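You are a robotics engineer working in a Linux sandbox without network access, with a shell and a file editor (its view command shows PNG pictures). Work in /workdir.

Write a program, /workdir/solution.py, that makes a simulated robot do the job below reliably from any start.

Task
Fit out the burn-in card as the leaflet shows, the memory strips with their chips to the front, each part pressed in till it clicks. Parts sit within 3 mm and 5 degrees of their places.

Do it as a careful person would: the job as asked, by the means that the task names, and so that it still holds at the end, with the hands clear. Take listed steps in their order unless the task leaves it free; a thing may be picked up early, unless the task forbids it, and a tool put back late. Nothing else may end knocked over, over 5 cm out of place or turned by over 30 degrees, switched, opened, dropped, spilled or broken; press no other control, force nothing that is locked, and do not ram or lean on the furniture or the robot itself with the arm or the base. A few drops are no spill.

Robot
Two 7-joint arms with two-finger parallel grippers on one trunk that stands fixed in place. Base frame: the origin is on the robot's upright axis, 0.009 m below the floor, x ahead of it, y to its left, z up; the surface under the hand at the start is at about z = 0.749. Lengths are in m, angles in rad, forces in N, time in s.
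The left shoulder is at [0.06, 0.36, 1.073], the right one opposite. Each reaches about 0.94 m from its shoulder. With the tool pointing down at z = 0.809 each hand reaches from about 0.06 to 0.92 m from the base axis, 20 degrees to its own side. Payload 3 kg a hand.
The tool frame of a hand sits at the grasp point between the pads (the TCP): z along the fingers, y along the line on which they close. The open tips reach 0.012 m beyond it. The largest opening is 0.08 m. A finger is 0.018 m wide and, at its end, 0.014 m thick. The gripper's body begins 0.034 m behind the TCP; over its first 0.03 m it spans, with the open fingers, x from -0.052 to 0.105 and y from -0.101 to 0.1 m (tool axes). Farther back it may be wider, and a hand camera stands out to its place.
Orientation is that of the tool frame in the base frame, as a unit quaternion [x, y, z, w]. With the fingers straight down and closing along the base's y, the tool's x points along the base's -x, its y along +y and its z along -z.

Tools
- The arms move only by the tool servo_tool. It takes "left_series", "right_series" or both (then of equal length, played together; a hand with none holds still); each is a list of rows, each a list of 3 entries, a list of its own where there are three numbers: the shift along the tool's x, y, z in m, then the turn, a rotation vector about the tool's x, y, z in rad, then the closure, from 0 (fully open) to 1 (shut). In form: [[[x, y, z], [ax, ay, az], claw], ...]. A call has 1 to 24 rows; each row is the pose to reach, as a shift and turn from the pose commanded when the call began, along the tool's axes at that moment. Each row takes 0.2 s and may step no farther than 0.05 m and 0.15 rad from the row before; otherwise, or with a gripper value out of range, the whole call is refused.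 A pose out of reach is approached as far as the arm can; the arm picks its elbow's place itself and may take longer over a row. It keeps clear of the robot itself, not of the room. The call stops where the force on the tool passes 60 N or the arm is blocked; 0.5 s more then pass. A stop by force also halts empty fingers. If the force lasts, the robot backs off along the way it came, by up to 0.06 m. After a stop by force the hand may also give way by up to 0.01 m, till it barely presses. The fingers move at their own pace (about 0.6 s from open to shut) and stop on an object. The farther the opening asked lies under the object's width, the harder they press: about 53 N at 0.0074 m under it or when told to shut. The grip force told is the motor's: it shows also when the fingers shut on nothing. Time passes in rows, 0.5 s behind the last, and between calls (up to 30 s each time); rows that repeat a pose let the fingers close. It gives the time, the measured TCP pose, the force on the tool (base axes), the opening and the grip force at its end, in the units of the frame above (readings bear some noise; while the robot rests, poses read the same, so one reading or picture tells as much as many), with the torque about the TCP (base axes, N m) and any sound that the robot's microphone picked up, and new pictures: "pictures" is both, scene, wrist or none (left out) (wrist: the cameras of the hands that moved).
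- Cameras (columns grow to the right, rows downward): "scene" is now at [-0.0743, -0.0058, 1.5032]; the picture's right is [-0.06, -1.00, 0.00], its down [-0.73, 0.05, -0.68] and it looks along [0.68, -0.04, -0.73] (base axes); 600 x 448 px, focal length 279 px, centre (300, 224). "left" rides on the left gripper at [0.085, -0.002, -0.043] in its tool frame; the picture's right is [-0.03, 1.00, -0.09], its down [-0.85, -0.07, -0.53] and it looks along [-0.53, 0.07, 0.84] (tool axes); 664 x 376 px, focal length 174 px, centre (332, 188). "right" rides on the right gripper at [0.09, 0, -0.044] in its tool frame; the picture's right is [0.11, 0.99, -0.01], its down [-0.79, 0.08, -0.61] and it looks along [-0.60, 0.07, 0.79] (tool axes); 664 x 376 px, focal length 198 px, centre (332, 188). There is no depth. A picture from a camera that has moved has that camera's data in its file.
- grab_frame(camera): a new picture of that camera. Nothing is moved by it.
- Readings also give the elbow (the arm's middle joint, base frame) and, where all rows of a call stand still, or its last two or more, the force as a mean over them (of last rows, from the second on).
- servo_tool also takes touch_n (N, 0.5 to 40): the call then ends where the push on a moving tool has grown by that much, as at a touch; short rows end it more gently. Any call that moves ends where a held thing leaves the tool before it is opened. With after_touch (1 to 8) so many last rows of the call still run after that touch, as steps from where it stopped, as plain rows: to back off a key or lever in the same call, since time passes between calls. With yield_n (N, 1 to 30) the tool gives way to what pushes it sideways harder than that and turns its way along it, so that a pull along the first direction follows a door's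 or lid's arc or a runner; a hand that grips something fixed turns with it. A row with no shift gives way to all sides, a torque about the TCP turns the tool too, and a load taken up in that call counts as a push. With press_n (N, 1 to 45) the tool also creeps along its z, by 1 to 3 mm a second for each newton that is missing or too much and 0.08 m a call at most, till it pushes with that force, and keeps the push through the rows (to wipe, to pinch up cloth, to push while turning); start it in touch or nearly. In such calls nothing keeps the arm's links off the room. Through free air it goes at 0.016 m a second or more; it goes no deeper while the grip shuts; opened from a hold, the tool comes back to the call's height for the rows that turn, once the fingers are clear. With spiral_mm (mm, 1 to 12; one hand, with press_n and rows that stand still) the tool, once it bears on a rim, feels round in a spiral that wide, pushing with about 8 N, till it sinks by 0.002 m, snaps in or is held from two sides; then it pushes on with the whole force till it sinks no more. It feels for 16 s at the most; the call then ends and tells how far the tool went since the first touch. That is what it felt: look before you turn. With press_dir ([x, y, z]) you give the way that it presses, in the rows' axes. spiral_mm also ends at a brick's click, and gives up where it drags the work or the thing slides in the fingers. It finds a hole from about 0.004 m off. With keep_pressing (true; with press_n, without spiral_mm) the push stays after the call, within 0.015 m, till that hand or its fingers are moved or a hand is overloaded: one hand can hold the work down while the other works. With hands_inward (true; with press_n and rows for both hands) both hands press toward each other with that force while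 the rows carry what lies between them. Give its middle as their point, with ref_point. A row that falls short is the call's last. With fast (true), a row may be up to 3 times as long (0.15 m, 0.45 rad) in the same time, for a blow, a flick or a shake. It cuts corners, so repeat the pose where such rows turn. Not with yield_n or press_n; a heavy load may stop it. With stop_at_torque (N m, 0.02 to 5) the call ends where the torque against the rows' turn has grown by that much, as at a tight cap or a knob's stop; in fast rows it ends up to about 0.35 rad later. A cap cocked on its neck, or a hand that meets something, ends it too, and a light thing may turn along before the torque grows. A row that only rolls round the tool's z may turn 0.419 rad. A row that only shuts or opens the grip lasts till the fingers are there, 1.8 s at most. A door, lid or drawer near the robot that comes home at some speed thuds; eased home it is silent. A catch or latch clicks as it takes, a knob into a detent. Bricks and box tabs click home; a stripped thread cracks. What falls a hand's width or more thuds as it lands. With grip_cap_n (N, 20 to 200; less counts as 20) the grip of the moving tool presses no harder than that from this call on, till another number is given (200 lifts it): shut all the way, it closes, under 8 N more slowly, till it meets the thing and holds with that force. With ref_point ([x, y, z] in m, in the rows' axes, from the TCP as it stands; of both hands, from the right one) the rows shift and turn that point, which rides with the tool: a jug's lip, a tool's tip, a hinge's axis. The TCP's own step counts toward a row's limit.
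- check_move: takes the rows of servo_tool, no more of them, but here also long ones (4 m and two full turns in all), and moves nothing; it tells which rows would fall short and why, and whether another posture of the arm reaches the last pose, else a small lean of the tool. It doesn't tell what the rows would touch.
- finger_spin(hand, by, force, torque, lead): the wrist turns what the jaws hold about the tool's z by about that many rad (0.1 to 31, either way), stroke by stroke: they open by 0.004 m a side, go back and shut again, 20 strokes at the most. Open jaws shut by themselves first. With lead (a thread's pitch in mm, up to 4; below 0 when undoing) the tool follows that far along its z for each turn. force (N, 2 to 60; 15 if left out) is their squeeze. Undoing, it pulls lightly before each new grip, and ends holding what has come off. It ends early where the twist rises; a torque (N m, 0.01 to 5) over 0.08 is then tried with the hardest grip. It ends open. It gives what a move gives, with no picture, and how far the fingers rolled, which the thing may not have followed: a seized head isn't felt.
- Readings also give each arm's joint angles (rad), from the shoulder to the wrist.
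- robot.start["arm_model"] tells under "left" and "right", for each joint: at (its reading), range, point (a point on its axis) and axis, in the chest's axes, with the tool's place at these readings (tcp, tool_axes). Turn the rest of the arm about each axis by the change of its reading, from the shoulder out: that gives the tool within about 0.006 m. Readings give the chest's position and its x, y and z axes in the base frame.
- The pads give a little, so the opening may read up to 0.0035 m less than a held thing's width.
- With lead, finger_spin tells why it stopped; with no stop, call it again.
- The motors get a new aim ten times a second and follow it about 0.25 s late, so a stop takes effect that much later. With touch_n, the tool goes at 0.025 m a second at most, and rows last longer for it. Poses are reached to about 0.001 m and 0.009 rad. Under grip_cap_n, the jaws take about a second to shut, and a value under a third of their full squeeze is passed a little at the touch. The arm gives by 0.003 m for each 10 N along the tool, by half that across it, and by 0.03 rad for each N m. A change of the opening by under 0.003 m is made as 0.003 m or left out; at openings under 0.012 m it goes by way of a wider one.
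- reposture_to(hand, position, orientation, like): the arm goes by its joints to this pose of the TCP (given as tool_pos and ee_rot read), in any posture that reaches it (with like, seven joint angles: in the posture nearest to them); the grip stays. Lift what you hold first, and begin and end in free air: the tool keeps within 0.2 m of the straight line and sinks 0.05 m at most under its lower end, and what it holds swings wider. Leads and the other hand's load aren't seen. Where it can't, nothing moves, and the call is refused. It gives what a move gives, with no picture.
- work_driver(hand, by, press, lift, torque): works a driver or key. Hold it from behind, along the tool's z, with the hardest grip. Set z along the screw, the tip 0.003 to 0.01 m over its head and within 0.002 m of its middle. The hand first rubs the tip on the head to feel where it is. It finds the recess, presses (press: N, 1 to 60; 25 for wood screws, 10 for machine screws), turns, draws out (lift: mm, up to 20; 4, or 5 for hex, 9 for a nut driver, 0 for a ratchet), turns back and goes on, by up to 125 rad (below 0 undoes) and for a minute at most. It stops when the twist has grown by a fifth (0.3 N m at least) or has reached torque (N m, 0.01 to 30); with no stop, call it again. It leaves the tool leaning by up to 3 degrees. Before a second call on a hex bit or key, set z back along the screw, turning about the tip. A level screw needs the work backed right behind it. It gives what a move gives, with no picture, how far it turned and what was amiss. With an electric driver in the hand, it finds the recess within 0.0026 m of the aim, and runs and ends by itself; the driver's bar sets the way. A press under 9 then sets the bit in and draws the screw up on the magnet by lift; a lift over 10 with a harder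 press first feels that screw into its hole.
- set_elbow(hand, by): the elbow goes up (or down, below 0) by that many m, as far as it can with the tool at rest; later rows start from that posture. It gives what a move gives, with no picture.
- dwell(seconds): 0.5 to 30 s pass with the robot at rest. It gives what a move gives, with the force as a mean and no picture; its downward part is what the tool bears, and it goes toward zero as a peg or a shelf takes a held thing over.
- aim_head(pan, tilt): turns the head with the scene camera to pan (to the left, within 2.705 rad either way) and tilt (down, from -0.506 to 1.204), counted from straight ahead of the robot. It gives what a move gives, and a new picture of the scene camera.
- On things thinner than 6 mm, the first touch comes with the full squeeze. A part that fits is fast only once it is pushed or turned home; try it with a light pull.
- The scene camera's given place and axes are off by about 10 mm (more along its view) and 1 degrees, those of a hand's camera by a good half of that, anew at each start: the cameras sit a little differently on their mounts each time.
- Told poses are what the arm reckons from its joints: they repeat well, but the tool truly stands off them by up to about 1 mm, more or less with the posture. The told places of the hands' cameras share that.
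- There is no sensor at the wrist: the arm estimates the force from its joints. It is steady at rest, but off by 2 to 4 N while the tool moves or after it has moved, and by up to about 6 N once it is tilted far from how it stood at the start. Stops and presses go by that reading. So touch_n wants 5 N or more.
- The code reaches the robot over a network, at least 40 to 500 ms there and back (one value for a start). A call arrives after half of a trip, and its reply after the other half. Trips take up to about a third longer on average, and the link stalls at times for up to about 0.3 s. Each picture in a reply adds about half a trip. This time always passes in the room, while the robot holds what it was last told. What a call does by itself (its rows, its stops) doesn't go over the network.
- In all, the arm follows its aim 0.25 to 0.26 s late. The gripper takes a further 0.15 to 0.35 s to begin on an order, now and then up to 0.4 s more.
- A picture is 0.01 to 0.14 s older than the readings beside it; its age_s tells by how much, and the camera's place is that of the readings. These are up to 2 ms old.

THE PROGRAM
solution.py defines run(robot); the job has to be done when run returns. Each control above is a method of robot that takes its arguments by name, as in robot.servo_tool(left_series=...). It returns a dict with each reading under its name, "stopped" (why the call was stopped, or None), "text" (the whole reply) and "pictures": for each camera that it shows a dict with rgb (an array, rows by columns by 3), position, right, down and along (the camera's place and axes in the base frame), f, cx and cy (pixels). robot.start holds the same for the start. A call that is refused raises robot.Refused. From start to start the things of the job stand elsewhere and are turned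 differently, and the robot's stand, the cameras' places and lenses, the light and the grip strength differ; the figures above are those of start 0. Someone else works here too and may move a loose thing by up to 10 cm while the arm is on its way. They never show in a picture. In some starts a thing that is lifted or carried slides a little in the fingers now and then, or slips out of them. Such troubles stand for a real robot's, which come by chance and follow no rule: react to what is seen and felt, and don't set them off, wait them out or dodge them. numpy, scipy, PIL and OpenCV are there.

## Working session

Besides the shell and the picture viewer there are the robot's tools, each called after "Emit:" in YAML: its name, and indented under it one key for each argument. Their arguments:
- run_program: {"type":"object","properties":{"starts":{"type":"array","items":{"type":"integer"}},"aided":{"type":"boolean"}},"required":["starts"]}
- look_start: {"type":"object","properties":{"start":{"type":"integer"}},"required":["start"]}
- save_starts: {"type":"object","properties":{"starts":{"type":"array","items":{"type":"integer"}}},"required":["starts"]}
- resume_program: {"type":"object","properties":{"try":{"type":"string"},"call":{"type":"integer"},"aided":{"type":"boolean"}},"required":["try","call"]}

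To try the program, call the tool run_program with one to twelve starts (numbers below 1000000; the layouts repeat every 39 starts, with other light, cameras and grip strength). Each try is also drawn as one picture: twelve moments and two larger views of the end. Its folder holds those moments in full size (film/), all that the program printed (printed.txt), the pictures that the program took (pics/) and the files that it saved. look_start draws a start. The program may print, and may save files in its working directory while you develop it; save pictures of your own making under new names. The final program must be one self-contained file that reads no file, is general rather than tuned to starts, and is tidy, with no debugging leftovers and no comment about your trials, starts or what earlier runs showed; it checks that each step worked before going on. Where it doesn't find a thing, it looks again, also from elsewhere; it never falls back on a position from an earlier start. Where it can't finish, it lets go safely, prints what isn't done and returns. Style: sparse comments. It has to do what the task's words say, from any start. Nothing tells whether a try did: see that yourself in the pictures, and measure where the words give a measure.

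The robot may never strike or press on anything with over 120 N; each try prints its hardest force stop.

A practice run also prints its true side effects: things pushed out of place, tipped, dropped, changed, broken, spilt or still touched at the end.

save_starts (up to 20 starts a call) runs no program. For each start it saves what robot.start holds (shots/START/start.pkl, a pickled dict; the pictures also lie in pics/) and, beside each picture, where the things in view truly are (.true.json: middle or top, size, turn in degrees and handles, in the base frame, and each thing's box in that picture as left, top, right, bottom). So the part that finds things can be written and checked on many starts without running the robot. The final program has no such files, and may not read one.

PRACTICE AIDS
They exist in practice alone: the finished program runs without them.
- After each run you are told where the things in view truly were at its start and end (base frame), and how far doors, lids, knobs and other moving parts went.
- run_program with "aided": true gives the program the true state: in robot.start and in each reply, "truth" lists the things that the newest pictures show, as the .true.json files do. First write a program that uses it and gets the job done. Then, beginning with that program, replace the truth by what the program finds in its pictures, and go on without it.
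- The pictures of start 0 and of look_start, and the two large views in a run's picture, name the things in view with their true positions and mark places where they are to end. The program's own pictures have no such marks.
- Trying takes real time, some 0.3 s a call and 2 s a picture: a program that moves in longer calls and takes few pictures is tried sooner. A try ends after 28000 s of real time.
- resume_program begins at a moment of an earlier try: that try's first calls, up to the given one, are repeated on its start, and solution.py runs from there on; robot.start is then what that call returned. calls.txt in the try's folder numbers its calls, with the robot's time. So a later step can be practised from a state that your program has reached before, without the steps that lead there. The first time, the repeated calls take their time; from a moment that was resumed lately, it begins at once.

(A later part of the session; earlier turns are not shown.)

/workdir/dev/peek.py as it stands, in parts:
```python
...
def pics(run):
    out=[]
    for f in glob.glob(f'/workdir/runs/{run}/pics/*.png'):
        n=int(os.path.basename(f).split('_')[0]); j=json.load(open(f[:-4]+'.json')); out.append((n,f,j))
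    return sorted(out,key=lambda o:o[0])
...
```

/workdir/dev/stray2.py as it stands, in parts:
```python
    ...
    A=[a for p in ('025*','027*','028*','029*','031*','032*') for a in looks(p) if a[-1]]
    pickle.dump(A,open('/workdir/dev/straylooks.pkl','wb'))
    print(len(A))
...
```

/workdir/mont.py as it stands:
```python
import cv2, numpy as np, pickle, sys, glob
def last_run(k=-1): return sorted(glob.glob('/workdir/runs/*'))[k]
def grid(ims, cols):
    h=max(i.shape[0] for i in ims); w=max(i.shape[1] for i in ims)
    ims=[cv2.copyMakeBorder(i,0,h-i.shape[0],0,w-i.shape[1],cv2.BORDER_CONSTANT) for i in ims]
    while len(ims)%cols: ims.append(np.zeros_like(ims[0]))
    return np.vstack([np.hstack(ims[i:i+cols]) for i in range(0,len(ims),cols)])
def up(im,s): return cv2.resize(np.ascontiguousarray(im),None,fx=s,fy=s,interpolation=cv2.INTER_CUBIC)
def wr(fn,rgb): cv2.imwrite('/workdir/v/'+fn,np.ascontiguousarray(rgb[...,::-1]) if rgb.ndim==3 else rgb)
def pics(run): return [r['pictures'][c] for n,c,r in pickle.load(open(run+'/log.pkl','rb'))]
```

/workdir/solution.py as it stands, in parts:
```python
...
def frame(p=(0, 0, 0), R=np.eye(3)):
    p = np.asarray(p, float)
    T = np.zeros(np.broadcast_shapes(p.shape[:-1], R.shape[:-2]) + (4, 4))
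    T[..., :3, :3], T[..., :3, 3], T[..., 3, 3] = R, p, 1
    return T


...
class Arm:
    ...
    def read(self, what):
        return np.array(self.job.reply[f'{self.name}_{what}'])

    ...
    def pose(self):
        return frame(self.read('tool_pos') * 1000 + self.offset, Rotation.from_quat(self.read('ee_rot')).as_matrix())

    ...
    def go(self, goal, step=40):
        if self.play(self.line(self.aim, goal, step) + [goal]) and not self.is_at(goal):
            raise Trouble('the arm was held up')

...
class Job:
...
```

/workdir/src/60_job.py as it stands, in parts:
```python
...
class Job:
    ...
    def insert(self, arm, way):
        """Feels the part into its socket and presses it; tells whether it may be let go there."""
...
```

```bash
cd /workdir && cat dev/peek.py; ls runs/051_start36/pics | grep png | tr '\n' ' ' | cut -c1-4000; awk '$2>400 && $2<900' runs/051_start36/calls.txt | grep -v servo_tool | awk '{printf "%s:%s:%s ", $1,$2,substr($4,1,4)}'
```

```text
import sys, glob, json, os, cv2, numpy as np
sys.path.insert(0,'/workdir')
from mont import grid, wr
def pics(run):
    out=[]
    for f in glob.glob(f'/workdir/runs/{run}/pics/*.png'):
        n=int(os.path.basename(f).split('_')[0]); j=json.load(open(f[:-4]+'.json')); out.append((n,f,j))
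    return sorted(out,key=lambda o:o[0])
def near(P,p,lo=0,hi=1e9,dist=.3):
    out=[]
    for n,f,j in P:
        d=np.array(p)-j['position']; z=d@j['along']
        if lo<=n<=hi and z>.03 and np.linalg.norm(d)<dist:
            u,v=j['cx']+j['f']*(d@j['right'])/z, j['cy']+j['f']*(d@j['down'])/z
            if 30<u<634 and 20<v<300: out.append((n,f,u,v,z))
    return out
def crop(o,half=.07,size=250):
    n,f,u,v,z=o; im=cv2.imread(f)[...,::-1]; r=max(int(190*half/z),20)
    c=cv2.resize(cv2.getRectSubPix(np.ascontiguousarray(im),(2*r,2*r),(u,v)),(size,size),interpolation=cv2.INTER_CUBIC)
    cv2.putText(c,str(n),(3,16),0,.55,(255,255,255),2); return c
000_left.png 000_right.png 000_scene.png 004_right.png 006_right.png 008_right.png 011_right.png 015_left.png 017_left.png 020_left.png 022_left.png 028_right.png 031_right.png 035_right.png 038_right.png 041_right.png 045_right.png 049_right.png 053_right.png 056_right.png 059_right.png 068_left.png 071_left.png 075_left.png 078_left.png 081_left.png 085_left.png 089_left.png 093_left.png 096_left.png 099_left.png 1002_left.png 1004_left.png 1007_left.png 1009_left.png 1013_left.png 1015_left.png 1021_right.png 1036_left.png 1038_left.png 1040_left.png 1051_left.png 1053_left.png 1066_right.png 1068_right.png 1072_right.png 1074_right.png 1077_right.png 1079_right.png 107_right.png 1082_right.png 1095_left.png 1097_left.png 1099_left.png 110_right.png 1110_left.png 1112_left.png 113_right.png 115_right.png 119_right.png 121_right.png 124_right.png 127_right.png 130_right.png 132_right.png 136_right.png 138_right.png 141_right.png 143_right.png 152_left.png 154_left.png 157_left.png 159_left.png 163_left.png 165_left.png 168_left.png 170_left.png 177_right.png 179_right.png 183_right.png 186_right.png 190_right.png 192_right.png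 196_right.png 198_right.png 202_right.png 204_right.png 208_right.png 210_right.png 214_right.png 216_right.png 220_right.png 222_right.png 227_right.png 229_right.png 232_right.png 258_left.png 260_left.png 263_left.png 265_left.png 269_left.png 271_left.png 278_right.png 280_right.png 284_right.png 286_right.png 291_right.png 293_right.png 298_left.png 300_left.png 304_left.png 306_left.png 310_left.png 312_left.png 315_left.png 319_left.png 323_left.png 330_left.png 333_left.png 336_left.png 348_left.png 350_left.png 353_left.png 355_left.png 360_left.png 362_left.png 365_left.png 369_left.png 372_left.png 380_left.png 383_left.png 385_left.png 401_left.png 403_left.png 406_left.png 408_left.png 411_left.png 413_left.png 416_left.png 421_left.png 424_left.png 435_left.png 437_left.png 440_left.png 443_left.png 447_left.png 449_left.png 452_left.png 456_left.png 459_left.png 467_left.png 470_left.png 472_left.png 484_left.png 486_left.png 489_left.png 491_left.png 495_left.png 497_left.png 500_left.png 504_left.png 507_left.png 514_left.png 518_left.png 520_left.png 535_right.png 537_right.png 540_right.png 542_right.png 547_right.png 549_right.png 553_right.png 569_left.png 571_left.png 574_left.png 584_left.png 586_left.png 615_right.png 617_right.png 620_right.png 622_right.png 626_right.png 628_right.png 634_left.png 648_right.png 650_right.png 652_right.png 665_right.png 667_right.png 697_right.png 699_right.png 702_right.png 704_right.png 707_right.png 709_right.png 713_right.png 722_right.png 724_right.png 744_right.png 746_right.png 749_right.png 751_right.png 754_right.png 756_right.png 760_right.png 779_left.png 781_left.png 784_left.png 786_left.png 790_left.png 793_left.png 798_right.png 813_left.png 815_left.png 817_left.png 828_left.png 831_left.png 879_right.png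 881_right.png 884_right.png 886_right.png 889_right.png 891_right.png 895_right.png 903_right.png 906_right.png 917_right.png 919_right.png 923_right.png 925_right.png 929_right.png 931_right.png 936_left.png 944_left.png 946_left.png 957_right.png 959_right.png 962_right.png 964_right.png 967_right.png 969_right.png 974_right.png 982_right.png 984_right.png 
241:406.3:grab 243:407.6:grab 244:407.8:chec 247:414.7:grab 249:416.1:grab 250:416.2:chec 253:423.2:grab 255:424.6:grab 256:425.8:chec 260:438.6:grab 262:439.9:grab 263:440.1:chec 265:444.0:grab 267:445.4:grab 268:445.6:chec 271:451.9:grab 273:453.3:grab 274:455.5:chec 276:458.0:grab 277:458.2:chec 280:464.8:grab 281:469.3:chec 283:474.2:grab 290:487.5:grab 291:487.8:chec 293:492.5:grab 295:495.5:grab 304:507.4:chec 307:511.8:grab 309:513.1:grab 310:513.3:chec 312:517.2:grab 314:518.6:grab 315:518.8:chec 318:525.1:grab 320:526.5:grab 321:529.0:chec 323:531.7:grab 324:531.9:chec 327:538.4:grab 328:541.5:chec 330:546.4:grab 337:559.9:grab 338:560.2:chec 340:565.4:grab 342:568.4:grab 354:586.5:chec 357:591.2:grab 359:592.6:grab 360:592.7:chec 362:596.1:grab 364:597.5:grab 365:597.6:chec 367:602.8:grab 369:604.1:grab 370:606.5:chec 372:609.6:grab 373:609.8:chec 376:616.3:grab 377:618.7:chec 379:623.2:grab 387:635.5:chec 390:641.5:grab 392:642.9:grab 393:643.0:chec 395:647.0:grab 397:648.4:grab 398:648.5:chec 401:654.9:grab 403:656.2:grab 404:658.5:chec 406:661.3:grab 407:661.4:chec 410:668.0:grab 411:670.1:chec 413:674.8:grab 420:688.1:grab 421:688.4:chec 423:691.7:grab 425:694.8:grab 434:707.1:chec 437:711.4:grab 439:712.8:grab 440:713.0:chec 442:716.3:grab 444:717.7:grab 445:717.9:chec 447:723.0:grab 449:724.4:grab 450:726.6:chec 452:730.0:grab 453:730.1:chec 456:737.4:grab 457:738.8:chec 459:743.3:grab 466:756.6:grab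 467:756.9:chec 469:761.6:grab 471:764.8:grab 482:781.4:chec 484:785.7:chec 486:790.6:grab 488:792.0:grab 489:792.2:chec 491:796.1:grab 493:797.5:grab 494:797.6:chec 497:804.0:grab 499:805.4:grab 500:807.8:chec 503:815.1:grab 513:830.3:chec 514:830.4:chec 519:842.5:grab 521:844.0:grab 523:845.6:grab 530:854.6:chec 533:864.8:grab 535:868.0:grab 
```

```bash
cd /workdir && cat > /tmp/a.py <<'E'
import sys; sys.path.insert(0,'/workdir/dev')
from peek import *
P=pics('051_start36')
ims=[]
for n,f,j in P:
    if n in (372,380,383,385,401,403,421,424,435,437,456,459):
        im=cv2.imread(f)[...,::-1].copy(); cv2.putText(im,str(n),(5,20),0,.7,(255,255,0),2); ims.append(im)
wr('a.png',grid(ims,3))
E
python3 /tmp/a.py; sed -n 376,392p runs/051_start36/calls.txt
```

```text
376 616.3 s grab_frame
377 618.7 s check_move
378 623.1 s servo_tool
379 623.2 s grab_frame
380 624.3 s servo_tool
381 626.5 s servo_tool
382 628.1 s servo_tool
383 630.3 s servo_tool
384 631.8 s servo_tool
385 633.5 s servo_tool
386 635.3 s servo_tool
387 635.5 s check_move
388 639.6 s servo_tool
389 641.4 s servo_tool
390 641.5 s grab_frame
391 642.8 s servo_tool
392 642.9 s grab_frame
```

View /workdir/v/a.png

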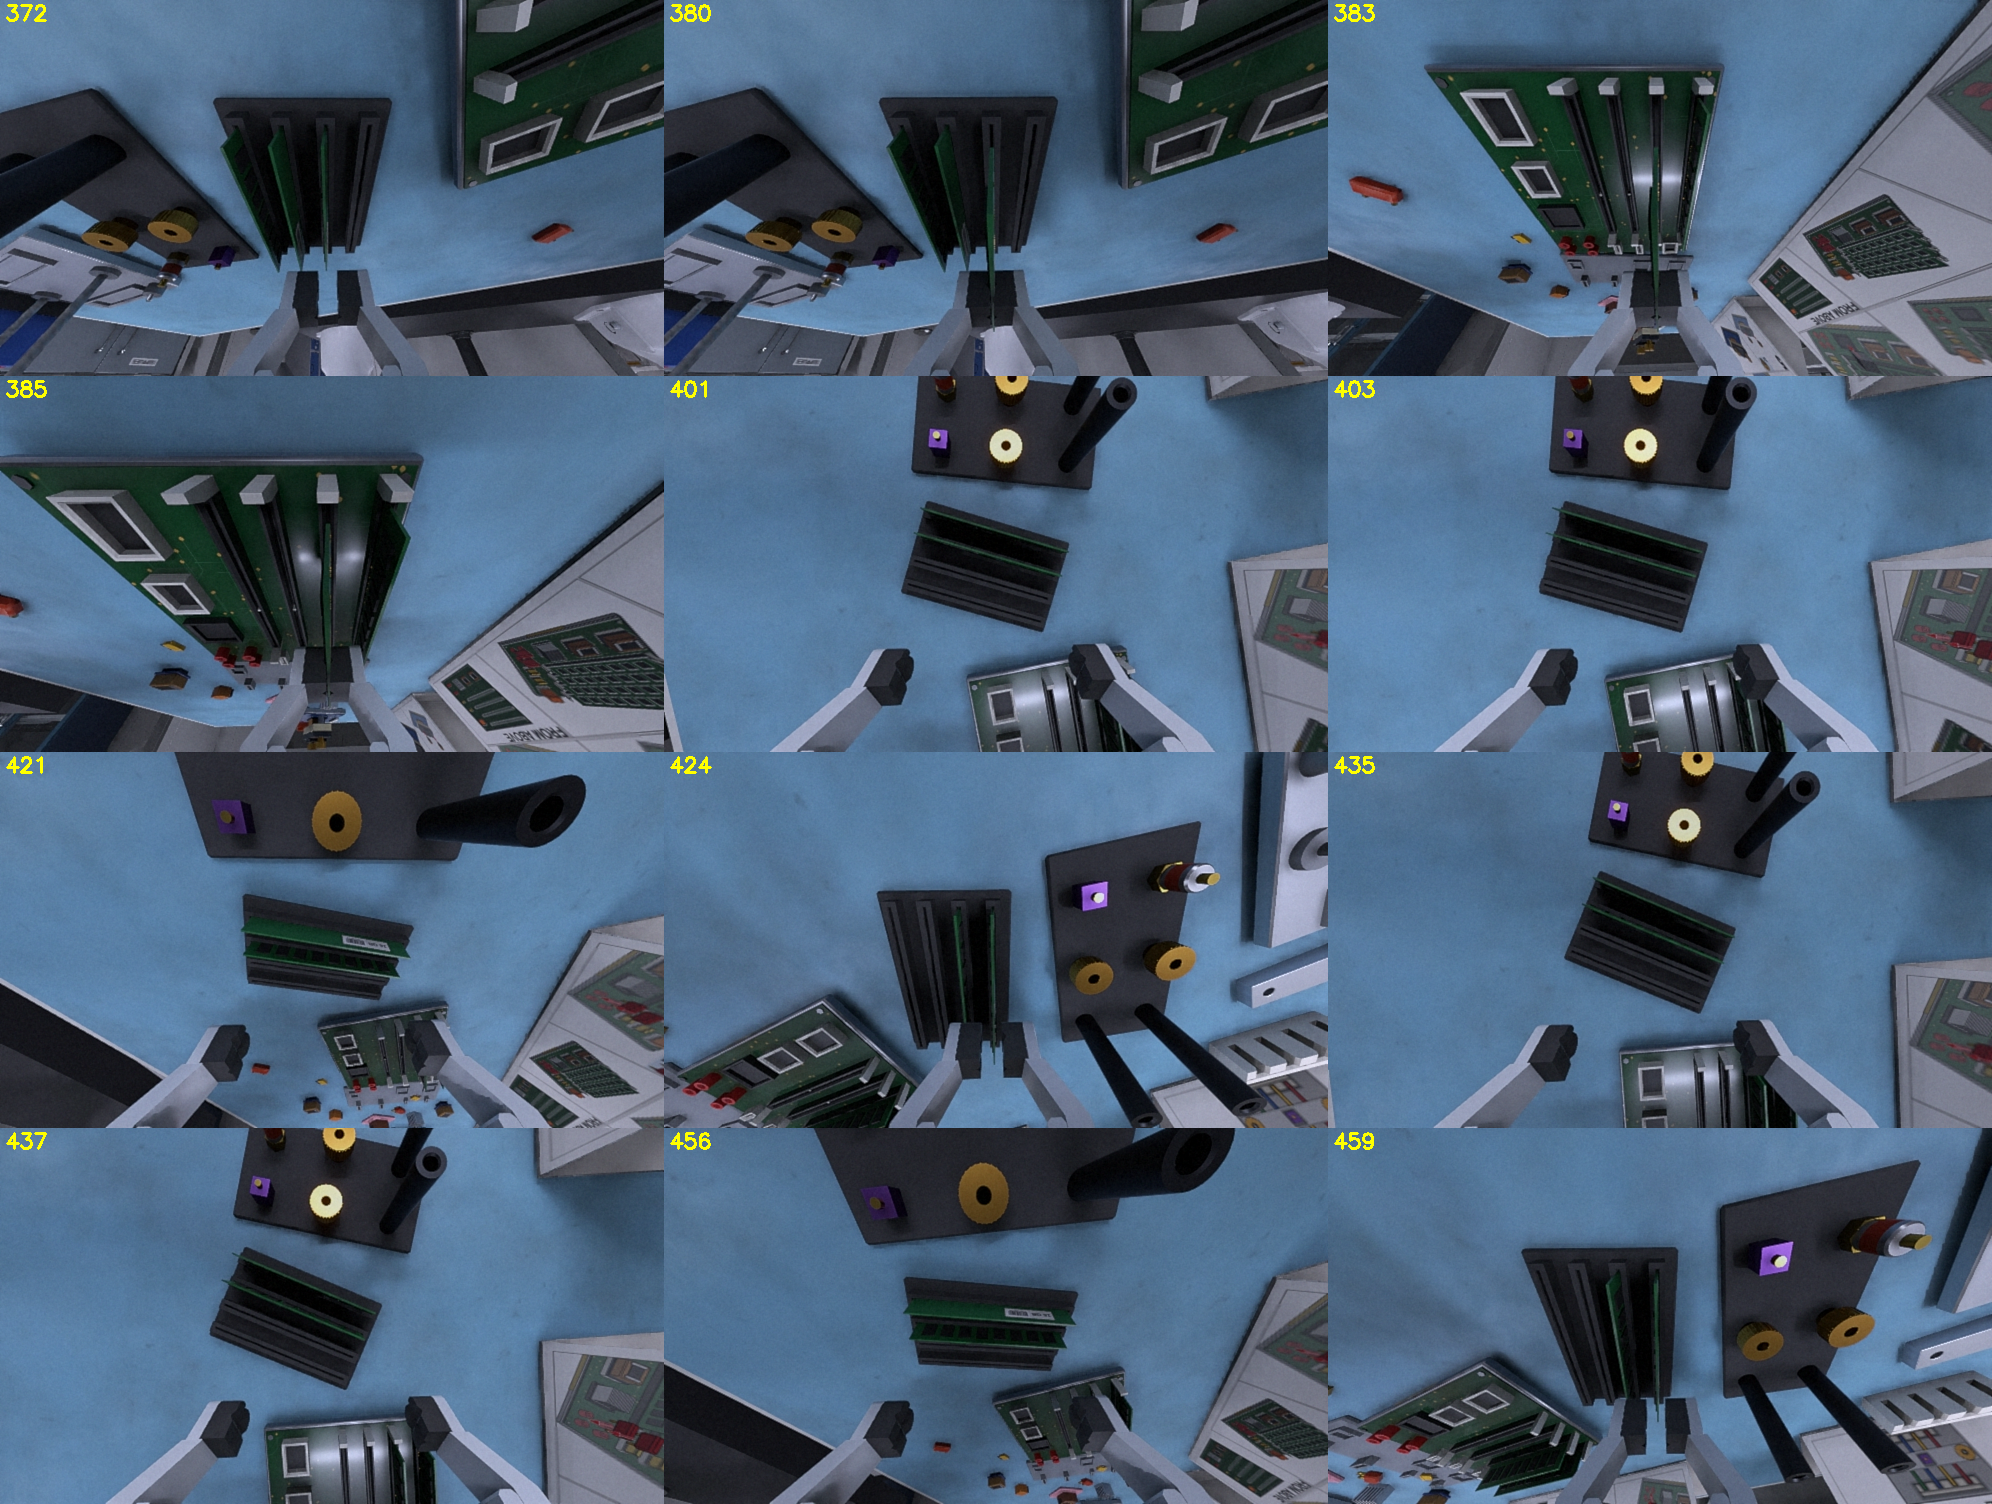

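```bash
cd /workdir && cat > /tmp/a.py <<'E'
import sys; sys.path.insert(0,'/workdir/dev')
from peek import *
P=pics('051_start36')
ims=[]
for n,f,j in P:
    if n in (467,470,472,484,504,507,514,518,520,535,584,586):
        im=cv2.imread(f)[...,::-1].copy(); cv2.putText(im,str(n),(5,20),0,.7,(255,255,0),2); ims.append(im)
wr('a.png',grid(ims,3))
E
python3 /tmp/a.py; sed -n 456,488p runs/051_start36/calls.txt
```

```text
456 737.4 s grab_frame
457 738.8 s check_move
458 743.2 s servo_tool
459 743.3 s grab_frame
460 744.4 s servo_tool
461 746.6 s servo_tool
462 749.4 s servo_tool
463 750.9 s servo_tool
464 754.9 s servo_tool
465 756.5 s servo_tool
466 756.6 s grab_frame
467 756.9 s check_move
468 761.5 s servo_tool
469 761.6 s grab_frame
470 764.6 s servo_tool
471 764.8 s grab_frame
472 766.5 s servo_tool
473 767.5 s servo_tool
474 770.2 s servo_tool
475 772.2 s servo_tool
476 774.0 s servo_tool
477 775.4 s servo_tool
478 777.0 s servo_tool
479 777.8 s servo_tool
480 779.2 s servo_tool
481 780.8 s servo_tool
482 781.4 s check_move
483 785.6 s servo_tool
484 785.7 s check_move
485 790.5 s servo_tool
486 790.6 s grab_frame
487 791.9 s servo_tool
488 792.0 s grab_frame
```

View /workdir/v/a.png

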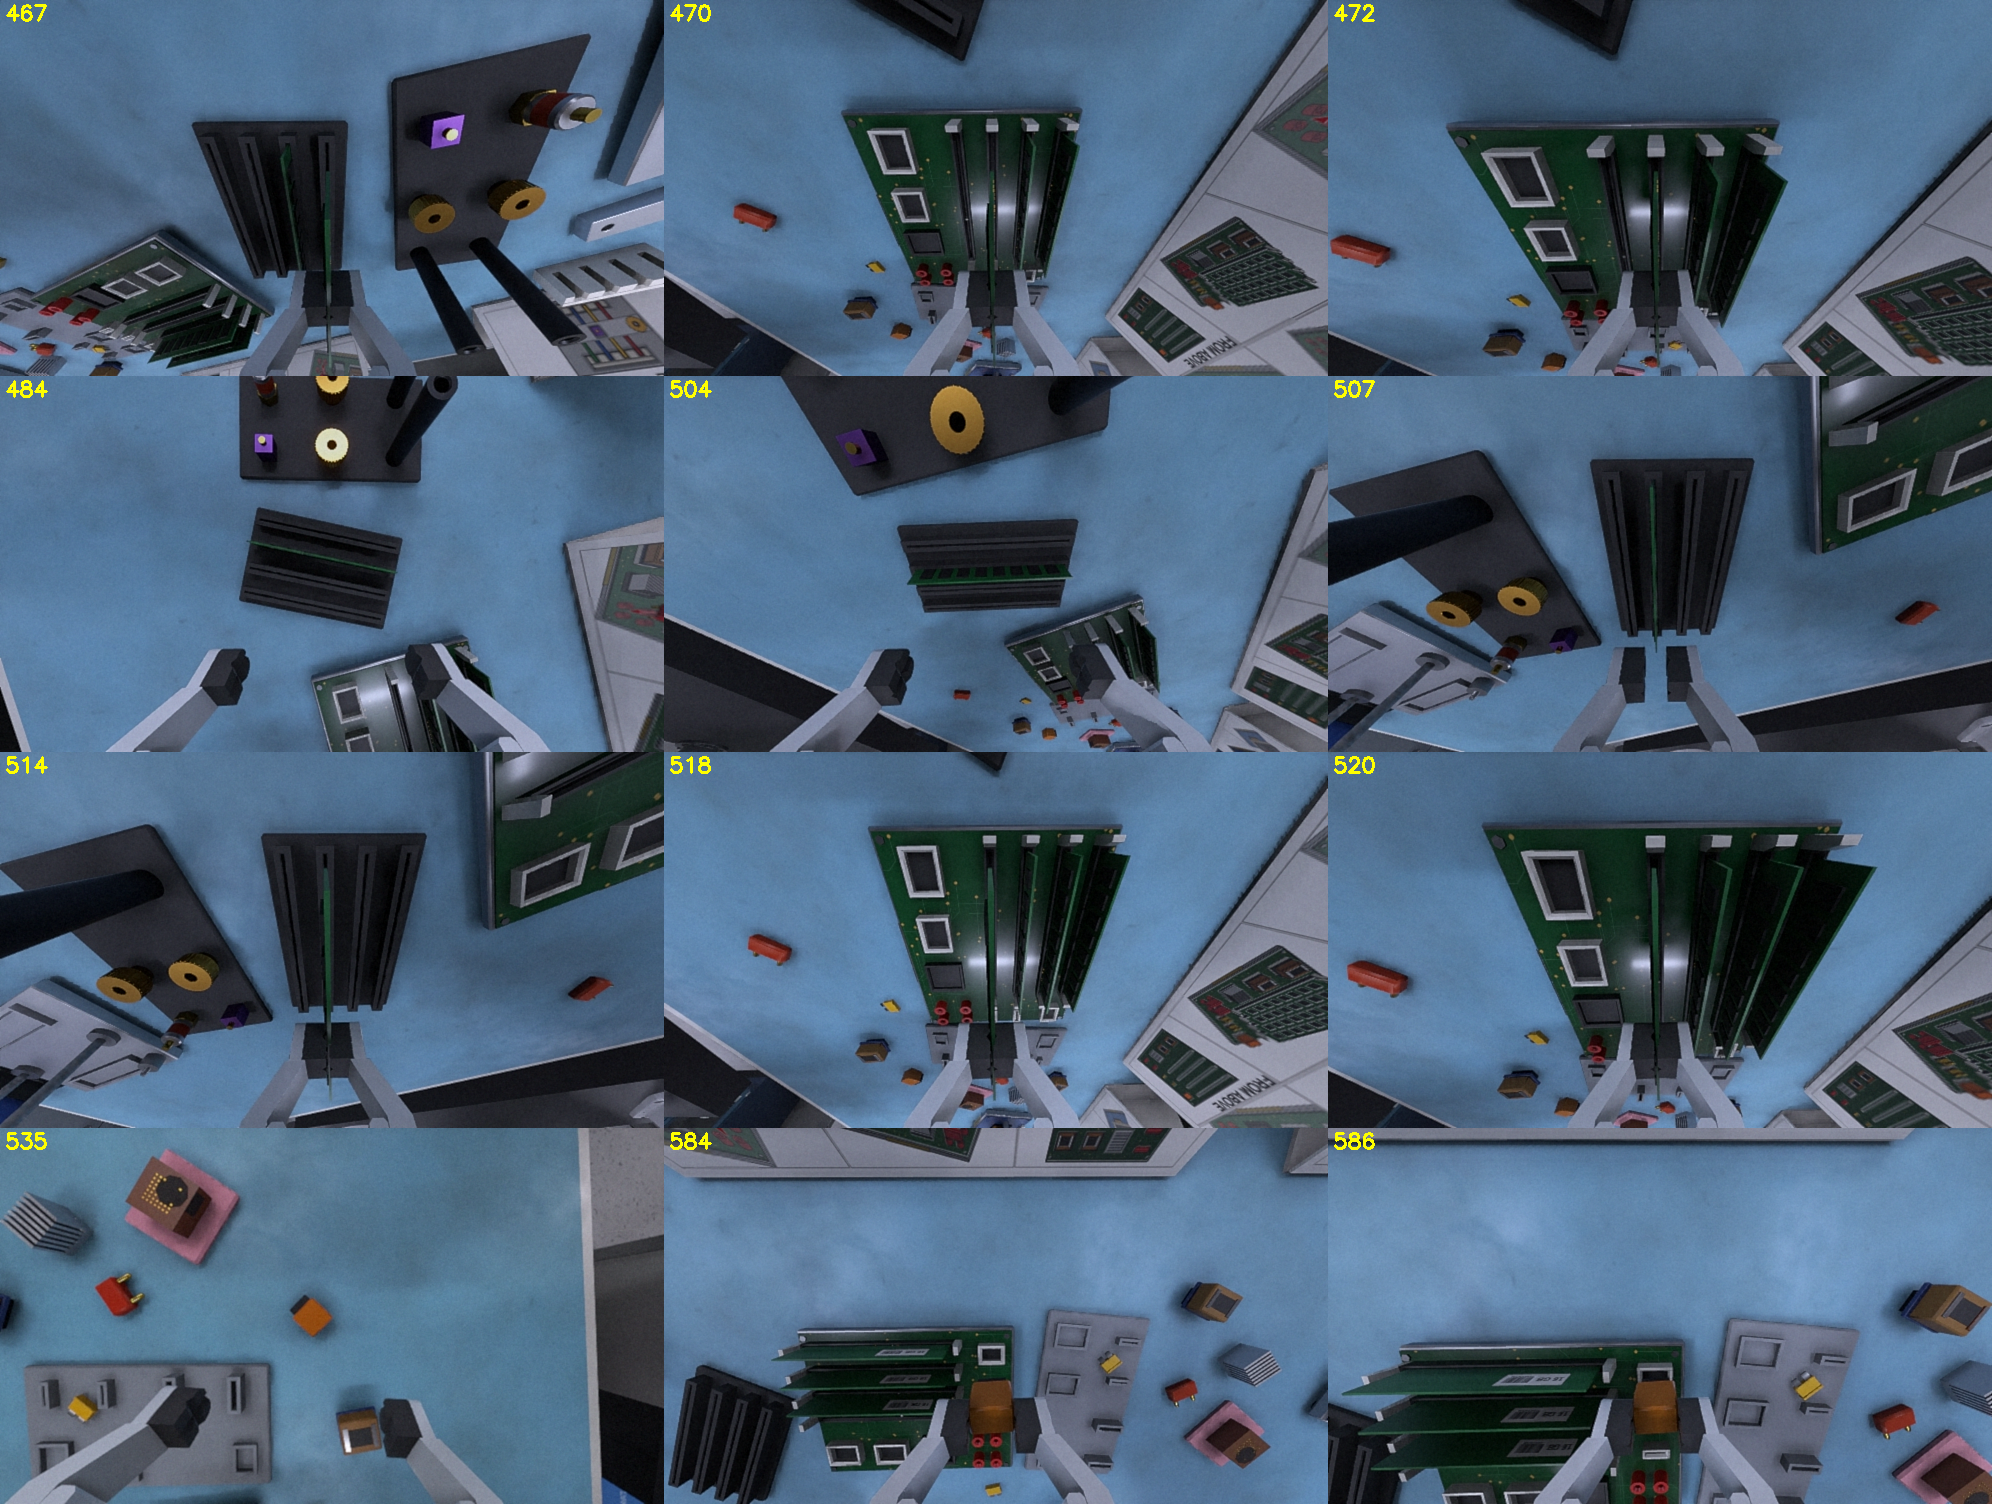

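```bash
cd /workdir && cat src/50_arm.py
```

```text
# ---------------------------------------------------------------- the arms

class Arm:
    def __init__(self, job, name, side):
        self.job, self.name, self.side = job, name, side
        self.shoulder = np.array([60, 360 * side, 1073])
        self.camera, self.offset = Camera(), np.zeros(3)
        self.aim, self.jaws = self.pose, 80
        self.load = self.grip = None

    def read(self, what):
        return np.array(self.job.reply[f'{self.name}_{what}'])

    @property
    def other(self):
        return next(arm for arm in self.job.arms if arm is not self)

    @property
    def home(self):
        """Where the hand waits: aside, or low over the mat while it holds something."""
        return frame(self.job.station + 110 * Z if self.load else [490, 500 * self.side, 960], tool(180, 20))

    @property
    def pose(self):
        return frame(self.read('tool_pos') * 1000 + self.offset, Rotation.from_quat(self.read('ee_rot')).as_matrix())

    @property
    def gap(self):
        return float(self.read('opening')) * 1000

    @property
    def is_empty(self):
        return self.gap < (.35 if self.read('grasp_force') > 8 else 1.5)

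    @property
    def holds_by_rim(self):
        """Tells whether only a strip's board is between the pads, and none of its chips."""
        return self.gap + self.read('grasp_force') / 50 < 2

    @property
    def elbow_swing(self):
        return abs(np.degrees(self.read('joint angles')[2]))

    @property
    def carried(self):
        return [apply(inv(self.grip), self.load.corners)] if self.load else []

    def posture(self, T):
        """With the elbow up: the wrist's distance from the shoulder, its bend and twist, and the forearm's roll."""
        z = T[..., :3, 2]
        back = T[..., :3, 3] - 207 * z - self.shoulder
        out = unit(back * [1, 1, 0])
        for _ in range(4):
            wrist = back - 88 * out
            stretch, ahead = norm(wrist, axis=-1, keepdims=True), unit(wrist * [1, 1, 0])
            at_wrist = np.arccos(np.minimum((stretch ** 2 + 47624) / (786 * stretch), 1))
            dip = at_wrist + .21 - np.arcsin(unit(wrist)[..., 2:])
            forearm = ahead * np.cos(dip) - Z * np.sin(dip)
            hinge = unit(np.cross(forearm, z) + .06 * np.cross(Z, ahead))
            out = unit(np.cross(z, hinge))
        twist = wrap(45 - self.side * angle(out, -T[..., :3, 0], z))
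        return stretch[..., 0], angle(forearm, z, hinge), twist, angle(np.cross(Z, ahead), hinge, forearm)

    def strain(self, T):
        """0 for an easy pose, over 1 for one that is likely out of reach."""
        stretch, bend, twist, roll = self.posture(T)
        x, y, _ = np.moveaxis(T[..., :3, 3] - 207 * T[..., :3, 2], -1, 0)
        return np.max([np.interp(stretch, (670, 708, 719, 900), (0, .9, 1, 5)), (360 - stretch) / 90,
                       (abs(twist) - 120) / 36, (45 - bend) / 33, (abs(roll) - 100) / 35, (330 - x) / 70,
                       (-self.side * y - 130) / 100], 0)

    def coordinates(self, T):
        """Place, lean and azimuth of a tool pose, the azimuth counted the way that the wrist winds."""
        lean, like, twist = swing(-Z, T[:3, 2]), T, self.posture(T)[2]
        if norm(difference(T, self.aim)[3:]) < 10:
            like, twist = self.aim, np.degrees(self.read('joint angles')[6]) + 45
        rough = heading(like[:3, 3] - 200 * like[:3, 2] - self.shoulder) + 180 + self.side * (twist - 45)
        return np.r_[T[:3, 3], lean, rough + wrap(heading(turn(-lean) @ T[:3, 0]) - rough)]

    def line(self, start, goal, step=40):
        a = self.coordinates(start)
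        d = self.coordinates(goal) - a
        count = int(max(norm(d[:3]) / step, (norm(d[3:6]) + abs(d[6])) / 7.5)) + 1
        return [frame(c[:3], turn(c[3:6]) @ tool(c[6])) for c in a + np.outer(np.arange(1, count + 1) / count, d)]

    def route(self, goal):
        """Up, across at a height that clears everything, and down."""
        fingers, body = hand_points(round(self.gap))
        points = np.vstack([fingers[::5], body] + ([skin(self.carried, 8)] if self.load else []))
        level = min(self.aim[2, 3], goal[2, 3])
        while True:
            start, end = (shifted(T, max(level - T[2, 3], 0) * Z) for T in (self.aim, goal))
            depth = self.job.bench.wide.depth(apply(np.array(self.line(start, end, 15)), points)).max() + 8
            if depth < 0 or level > 1080:
                return self.line(self.aim, start) + self.line(start, end) + [end] + self.line(end, goal, 25) + [goal]
            level += depth + 3

    def rows(self, poses):
        rows, v = [], np.zeros(3)
        for D in inv(self.aim) @ np.array(poses):
            short = turn_of(D[:3, :3])
            v = min(short, short - 360 * unit(short), key=lambda w: norm(w - v))
            rows.append([(D[:3, 3] / 1000).tolist(), np.radians(v).tolist(), float(1 - self.jaws / 80)])
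        return {f'{self.name}_series': rows}

    def reaches(self, goal):
        path = self.line(self.aim, goal)
        path = path[::-1][::len(path) // 6 + 1][::-1]
        text = self.job.robot.check_move(**self.rows(path + [goal]))['text']
        if 'other arm' in text and (self.other.load or self.other.park()):
            return bool(self.other.load) or self.reaches(goal)
        if 'short by' in text: log('check', len(path) + 1, np.round(self.posture(goal)), text[:130])  #D
        if 'short by' in text and ('another posture' in text or '(row 1:' in text) and self.park():
            return self.reaches(goal)
        return 'short by' not in text

    def play(self, poses, **options):
        """Follows the poses; tells whether the move ended early."""
        for k in range(0, len(poses), 24):
            chunk = poses[k:k + 24]
            reply = self.job.note(self.job.robot.servo_tool(**self.rows(chunk), **options))
            early = bool(reply['stopped']) or 'out of reach' in reply['text']
            if early and not ('touch_n' in options and 'as much as' in str(reply['stopped'])): log('!', self.name, chunk[-1][:3, 3].round(), str(reply['stopped'])[:200], [l[:200] for l in reply['text'].split('\n') if 'out of reach' in l])  #D
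            self.aim = self.pose if early else chunk[-1]
            if self.load and 'left the tool' in str(reply['stopped']):
                self.set_jaws(self.jaws)
            if early:
                return True
        return False

    def go(self, goal, step=40):
        if self.play(self.line(self.aim, goal, step) + [goal]) and not self.is_at(goal):
            raise Trouble('the arm was held up')

    def is_at(self, goal):
        return norm(difference(self.pose, goal)) < 3

    def travel(self, goal, together=False):
        if not together:
            self.other.park()
        for attempt in range(4):
            if attempt == 2:
                self.park()
            self.play(self.route(goal))
            if self.is_at(goal):
                return
            self.aim = self.pose
        raise Trouble('the arm was held up')

    def park(self):
        """Gets out of the way and brings the elbow back up; tells whether that took a move."""
        if self.is_at(self.home):
            return False
        if self.load:
            self.other.park()
        if self.play(self.route(self.home)):
            self.play(self.route(self.home))
        if self.elbow_swing > 30 or not self.is_at(self.home):
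            with contextlib.suppress(self.job.robot.Refused):
                log('  reposture', self.name, self.read('joint angles'))  #D
                self.job.note(self.job.robot.reposture_to(
                    hand=self.name, position=((self.home[:3, 3] - self.offset) / 1000).tolist(),
                    orientation=Rotation.from_matrix(self.home[:3, :3]).as_quat().tolist(),
                    like=[-.3, .1, 0, 2.3, 0, 1.15, -.2]))
                log('   ->', self.read('joint angles'))  #D
                self.aim = self.pose
        return self.is_at(self.home)

    def visit(self, goal):
        """Goes to a viewpoint if that is in reach; tells whether it got about there."""
        if self.reaches(goal):
            self.other.park()
            self.play(self.route(goal))
        return norm(difference(self.pose, goal)) < 5

    def approach(self, goal):
        """Viewpoints on the way in to the other hand."""
        aside = (goal[..., :3, :3] @ EYE) * X
        shifts = [x * unit(aside) - .5 * aside + [0, 75 * self.side, 5] for x in (-60, 60)]
        return [shifted(goal, shift) for shift in shifts] + [goal @ frame(-45 * Z)]

    def feel(self, way, step, force=7):
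        """Shifts the tool till it meets something; gives the way that is left."""
        goal, rest = shifted(self.aim, way), self.read('ft_force')
        for _ in range(4):
            if not self.play(self.line(self.aim, goal, step), touch_n=force):
                return 0.
            left = (goal - self.pose)[:3, 3] @ unit(way)
            if norm(difference(self.pose, shifted(goal, -left * unit(way)))) < 2:
                self.aim = shifted(goal, -left * unit(way))
            if (rest - self.read('ft_force')) @ unit(way) > force / 2:
                break
        return left

    def set_jaws(self, gap, **options):
        self.jaws = gap
        self.play([self.aim] * 2, **options)

    def close_on(self, shape, T, width, leeway=4):
        """Grips the part at T; a strip is held hard only by its faces."""
        self.set_jaws(0, grip_cap_n=20 if self.job.kind == 'strip' and width > 3 else 200)
        log('  closed', round(width, 1), round(self.gap, 1), self.read('grasp_force'), self.read('ft_force'))  #D
        if self.is_empty or not width - leeway < self.gap < width + 2:
            self.let_go(width + SLACK)
            raise Trouble('the fingers missed it')
        self.load, self.grip = shape, centred(inv(T) @ self.pose)
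        if width < 3 and self.holds_by_rim:
            self.grip = shifted(self.grip, .7 * Y)

    def wiggle_up(self):
        sway = np.outer(np.resize((.7, .7, -.7, -.7), 16), self.aim[:3, 1])
        self.play([*shifted(self.aim, sway + np.outer(.75 * np.arange(1, 17), Z)), shifted(self.aim, 16 * Z)])

    def let_go(self, gap=None):
        self.load = None
        self.set_jaws(gap or min(self.gap + SLACK - .5, 80))
        self.go(self.aim @ frame(-40 * Z), 10)

    def shoot(self, base=np.eye(4)):
        picture = self.job.robot.grab_frame(camera=self.name)['pictures'][self.name]
        shot, solids = Shot(picture, self.camera, base @ frame(self.offset)), hand_solids(self.gap)
        return shot.without([apply(base @ self.pose, points) for points in solids[:1] + solids[-4:] + self.carried])

    def shoot_other(self):
        """A shot of what the other hand holds, in that hand's frame."""
        shot, gap = self.shoot(inv(self.other.pose)), self.other.gap
        return shot.without([solid for solid in hand_solids(gap)[-4:] if shot.eye[1] * np.sign(solid[0, 1]) > gap / 2])

    def shoot_pair(self, baseline):
        first = self.shoot()
        self.play(self.aim @ frame(np.outer((.5, 1, 1), Y * baseline)))
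        second = self.shoot()
        return [first, second] if norm(second.eye - first.eye) > .7 * baseline else []

    def views(self, place, distance, wanted, baseline=0):
        """Brings the camera to free viewpoints of the place, one for each wanted direction; None is any new one."""
        bench, random = self.job.bench, self.job.random
        azimuths = np.arange(0, 360, 20) + random.uniform(0, 20)
        choices = itertools.product(azimuths, (-15, 0, 15, 30, 45), (-22, 0, 14, 26), (1, 1.3))
        choices = np.array(list(choices))
        poses = np.array([viewpoint(place, azimuth, tilt, distance * far, down)
                          for azimuth, tilt, down, far in choices])
        eyes = apply(poses, EYE[None])[:, 0]
        sights, strain = unit(eyes - place), np.maximum(self.strain(poses), self.strain(poses @ frame(Y * baseline)))
        costs = strain / 3 + abs(choices) @ [0, 1 / 250, 1 / 130, 1] + abs(self.posture(poses)[2]) / 900
        points = np.vstack([each[::3] for each in hand_points(80)])
        points = np.vstack([points, points + Y * baseline])
        good = (strain < .9) & (sights[:, 2] > .62) & (poses[:, 2, 3] > bench.table + 55)
        k = np.flatnonzero(good & bench.in_sight(place, eyes))
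        k, done = k[bench.wide.depth(apply(poses[k], points)).max(1) < -8], []
        while len(k) and len(done) < len(wanted):
            if wanted[len(done)] is None:
                gain = np.min([norm(sights[k] - sight, axis=1) - .4 * n for n, sight in enumerate(done)], 0, initial=.6)
            else:
                gain = -np.maximum(norm(sights[k] - unit(wanted[len(done)]), axis=1), .15)
            best = k[np.argmax(2 * gain - costs[k])]
            k = k[k != best]
            if self.visit(poses[best]):
                if self.jaws < 80 and not self.load:
                    self.set_jaws(80)
                done.append(sights[best])
                yield

    def look(self, place, distance, count):
        if self.elbow_swing > 60:
            self.park()
        baseline = distance / 5.8
        wanted = [Z, None, None][:count]
        return [shot for _ in self.views(place, distance, wanted, baseline) for shot in self.shoot_pair(baseline)]


EYE = np.array([87., 0, -43])


def viewpoint(target, azimuth, tilt, distance, down=0):
    """The tool pose from which the hand's camera has the target that many degrees below its middle."""
    R, slant = tool(azimuth, tilt), np.radians(34 + down)
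    return frame(target - R @ (EYE + distance * np.array([-np.sin(slant), 0, np.cos(slant)])), R)


def centred(grip, axis=None):
    """The grip as it is once the fingers have squared and centred the part, along the axis if one is given."""
    axis = np.sign(grip[:3, 1]) * (abs(grip[:3, 1]) > .97 if axis is None else axis)
    return nudged(grip, np.r_[-axis * (grip[:3, 3] @ axis), swing(grip[:3, 1], axis)])
```

```bash
cd /workdir && grep -n "^SLACK\|SLACK =" src/*.py; cat final.sh; cat > /tmp/tail.py <<'E'


def run(robot):
    job = Job(robot)
    job.kind = 'strip'
    arm = job.arms[1]
    def show(tag):
        r = job.reply
        print('==', tag, r['time_s'], r.get('stopped'), r.get('heard'), arm.pose[:3, 3].round(1), round(arm.gap, 2), arm.read('grasp_force'), arm.read('ft_force'))
        print(r['text'][:600])
        g = robot.grab_frame(camera='left')
        print([(t['name'], t.get('middle'), t.get('turn')) if 0 else {k: v for k, v in t.items() if k != 'box'} for t in g.get('truth', []) if 'strip' in str(t.get('name'))])
    show('start')
    arm.jaws = max(arm.gap, 9.5)
    arm.go(arm.aim @ frame(-40 * Z), 10)
    show('up')
E
cat /tmp/tail.py >> solution.py
```

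```text
src/45_bench.py:149:SLACK = 7
cd /workdir; cat src/*.py | grep -v '#D$' | sed 's/#F //' > solution.py; python3 -c "import solution"
```

Emit:
resume_program:
  try: "051_start36"
  call: 480
  aided: true

```text
start 36: the program ran to its end; ended at 781 s after 3 calls; force stops 1, the hardest at 60 N; side effects: bi strip1 is still touched; picture: runs/052_start36/film.png
truly, at the start (base frame, m): memory strip middle [0.65, 0.269, 0.766], turned -17.0 degrees; memory strip middle [0.644, 0.249, 0.766], turned 163.0 degrees; memory strip middle [0.637, 0.227, 0.766], turned 163.0 degrees; memory strip middle [0.63, 0.206, 0.766], turned 163.0 degrees; flash carrier middle [0.57, -0.138, 0.756], turned 13.0 degrees; flash carrier middle [0.856, -0.216, 0.756], turned -106.0 degrees; heat sink middle [0.803, -0.28, 0.756], turned -40.0 degrees; orange relay middle [0.612, -0.226, 0.754], turned -131.0 degrees; blade fuse middle [0.786, -0.142, 0.754], turned -39.0 degrees; blade fuse middle [0.599, -0.055, 0.748], turned 113.0 degrees; bias link middle [0.894, -0.077, 0.75], turned -3.0 degrees; bias link middle [0.759, -0.235, 0.75], turned 125.0 degrees; cube sensor middle [0.602, 0.349, 0.762], turned -96.0 degrees; memory strip holder middle [0.64, 0.237, 0.754], turned -107.0 degrees; clamp thumb nut middle [0.661, 0.341, 0.761], turned -96.0 degrees; round sensor middle [0.608, 0.402, 0.767], turned -96.0 degrees
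truly, at the end (base frame, m): memory strip middle [0.728, 0.067, 0.776], turned -81.0 degrees; memory strip middle [0.707, 0.063, 0.815], turned -80.0 degrees; memory strip middle [0.751, 0.07, 0.775], turned -81.0 degrees; memory strip middle [0.774, 0.074, 0.775], turned -81.0 degrees; flash carrier middle [0.57, -0.138, 0.756], turned 13.0 degrees; flash carrier middle [0.856, -0.216, 0.756], turned -106.0 degrees; heat sink middle [0.803, -0.28, 0.756], turned -40.0 degrees; orange relay middle [0.612, -0.226, 0.754], turned -131.0 degrees; blade fuse middle [0.786, -0.142, 0.754], turned -39.0 degrees; blade fuse middle [0.599, -0.055, 0.748], turned 113.0 degrees; bias link middle [0.507, 0.014, 0.75], turned 149.0 degrees; bias link middle [0.759, -0.235, 0.75], turned 125.0 degrees; burn-in card middle [0.713, 0.043, 0.762], turned -81.0 degrees; plug holder middle [0.736, -0.129, 0.753], turned -87.0 degrees; memory strip holder middle [0.64, 0.234, 0.754], turned -108.0 degrees; spacer sleeve middle [0.722, 0.335, 0.788], turned -96.0 degrees
grasp_force: 0.1
left_joint angles: [0.323, 0.892, 0.15, 1.464, -0.164, 0.803, -0.88]
left_elbow: [0.3382, 0.254, 1.2081]
right_tool_pos: [0.4909, -0.5012, 0.9593]
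right_ee_rot: [-0.001, 0.985, 0.002, -0.172]
right_ft_force: [0.1, 1.0, 0.1]
right_mean force: [0.14, 1.1, 0.13]
right_ft_torque: [0.16, -0.13, 0.28]
right_opening: 0.0799
right_grasp_force: 0.1
right_joint ang
[{'name': 'memory strip', 'centre': [0.728, 0.067, 0.776], 'size': [0.126, 0.003, 0.029], 'yaw': -81.0, 'tilt': 0, 'foot_top_z': [0.761, 0.791]}, {'name': 'memory strip', 'centre': [0.705, 0.063, 0.776], 'size': [0.126, 0.003, 0.029], 'yaw': -81.0, 'tilt': 4, 'foot_top_z': [0.761, 0.791]}, {'name': 'memory strip', 'centre': [0.751, 0.07, 0.775], 'size': [0.126, 0.003, 0.029], 'yaw': -81.0, 'tilt': 0, 'foot_top_z': [0.761, 0.79]}, {'name': 'memory strip', 'centre': [0.774, 0.074, 0.775], 'size': [0.126, 0.003, 0.029], 'yaw': -81.0, 'tilt': 0, 'foot_top_z': [0.761, 0.79]}, {'name': 'memory strip holder', 'centre': [0.64, 0.234, 0.754], 'size': [0.095, 0.148, 0.016], 'yaw': -108.0, 'tilt': 0, 'foot_top_z': [0.746, 0.762]}]
== up 781.1 None pop [706.2  52.8 829.8] 10.1 0.1 [ 1.3 -1.   0.2]
time_s: 781.1
left_tool_pos: [0.7062, 0.0528, 0.8298]
left_ee_rot: [0.649, 0.76, 0.0, -0.002]
left_ft_force: [1.3, -1.0, 0.2]
left_ft_torque: [0.25, 0.19, -0.23]
left_opening: 0.0101
left_grasp_force: 0.1
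left_joint angles: [0.316, 0.822, 0.161, 1.48, -0.157, 0.859, -0.883]
left_elbow: [0.3291, 0.259, 1.2289]
right_tool_pos: [0.4909, -0.5012, 0.9593]
right_ee_rot: [-0.001, 0.985, 0.002, -0.172]
right_ft_force: [0.4, 1.0, 0.2]
right_ft_torque: [0.21, -0.11, 0.26]
right_opening: 0.0799
right_grasp_force: 0.0
right_joint angles: [-0.099, 0.058, -0.185, 2.262, -0.089, 1.159, -0.237]
right_elbow: [
[{'name': 'memory strip', 'centre': [0.728, 0.067, 0.776], 'size': [0.126, 0.003, 0.029], 'yaw': -81.0, 'tilt': 0, 'foot_top_z': [0.761, 0.791]}, {'name': 'memory strip', 'centre': [0.707, 0.063, 0.815], 'size': [0.126, 0.003, 0.029], 'yaw': -80.0, 'tilt': 2, 'foot_top_z': [0.8, 0.83]}, {'name': 'memory strip', 'centre': [0.751, 0.07, 0.775], 'size': [0.126, 0.003, 0.029], 'yaw': -81.0, 'tilt': 0, 'foot_top_z': [0.761, 0.79]}, {'name': 'memory strip', 'centre': [0.774, 0.074, 0.775], 'size': [0.126, 0.003, 0.029], 'yaw': -81.0, 'tilt': 0, 'foot_top_z': [0.761, 0.79]}, {'name': 'memory strip holder', 'centre': [0.64, 0.234, 0.754], 'size': [0.095, 0.148, 0.016], 'yaw': -108.0, 'tilt': 0, 'foot_top_z': [0.746, 0.762]}]
```

```bash
cd /workdir && head -c 1200 runs/052_start36/printed.txt; ls runs/052_start36/pics; cat > /tmp/a.py <<'E'
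import sys; sys.path.insert(0,'/workdir/dev')
from peek import *
P=pics('052_start36')
ims=[]
for n,f,j in P:
    if 'left' in f:
        im=cv2.imread(f)[...,::-1].copy(); im=cv2.resize(im[76:376,180:480],(660,660),interpolation=cv2.INTER_CUBIC); cv2.putText(im,str(n),(5,20),0,.7,(255,255,0),2); ims.append(im)
wr('a.png',grid(ims[-2:],2))
E
python3 /tmp/a.py; grep -n "def hand_solids" -A22 src/*.py
```

```text
== start 779.2 None None [705.3  53.4 790.3] 7.2 0.1 [ 0.1 -1.1  0.6]
time_s: 779.2
left_tool_pos: [0.7053, 0.0534, 0.7903]
left_ee_rot: [0.649, 0.76, 0.0, -0.002]
left_ft_force: [0.1, -1.1, 0.6]
left_mean force: [1.08, -0.87, 0.71]
left_ft_torque: [0.24, -0.16, -0.15]
left_opening: 0.0072
left_grasp_force: 0.1
left_joint angles: [0.323, 0.892, 0.15, 1.464, -0.164, 0.803, -0.88]
left_elbow: [0.3382, 0.254, 1.2081]
right_tool_pos: [0.4909, -0.5012, 0.9593]
right_ee_rot: [-0.001, 0.985, 0.002, -0.172]
right_ft_force: [0.1, 1.0, 0.1]
right_mean force: [0.14, 1.1, 0.13]
right_ft_torque: [0.16, -0.13, 0.28]
right_opening: 0.0799
right_grasp_force: 0.1
right_joint ang
[{'name': 'memory strip', 'centre': [0.728, 0.067, 0.776], 'size': [0.126, 0.003, 0.029], 'yaw': -81.0, 'tilt': 0, 'foot_top_z': [0.761, 0.791]}, {'name': 'memory strip', 'centre': [0.705, 0.063, 0.776], 'size': [0.126, 0.003, 0.029], 'yaw': -81.0, 'tilt': 4, 'foot_top_z': [0.761, 0.791]}, {'name': 'memory strip', 'centre': [0.751, 0.07, 0.775], 'size': [0.126, 0.003, 0.029], 'yaw': -81.0, 'tilt': 0, 'foot_top_z': [0.761, 0.79]}, {'name': 'memory strip', 'centre': [0.774, 0.074, 0.775], 'size': [0.126, 0.003, 0.029], 'yaw':531_left.json
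531_left.png
533_left.json
533_left.png
src/20_models.py:74:def hand_solids(gap):
src/20_models.py-75-    """The hand in its tool frame; the last four solids are the fingers."""
src/20_models.py-76-    solids = [np.vstack([box(0, 0, -35, -34, 36, 196), box(0, 0, -100, -50, 62, 204)]),
src/20_models.py-77-              box(-38, 0, -100, -45.5, 28, 34), rod(0, 0, -220, -100, 56),
src/20_models.py-78-              apply(frame([87, 0, -43], turn(-Y * 34)), box(0, 0, -28, 0, 27, 32)),
src/20_models.py-79-              np.vstack([box(30, 0, -95, -78, 1, 24), box(85, 0, -72, -58, 1, 24)])]
src/20_models.py-80-    for side in (-1, 1):
src/20_models.py-81-        root = box(0, side * (gap / 2 + 8.5), -10, -9, 18, 12)
src/20_models.py-82-        solids += [box(0, side * (gap / 2 + 7), -9.5, 12, 18, 14),
src/20_models.py-83-                   np.vstack([root, box(0, side * (gap / 2 + 20), -36, -30, 21, 14)])]
src/20_models.py-84-    return solids
```

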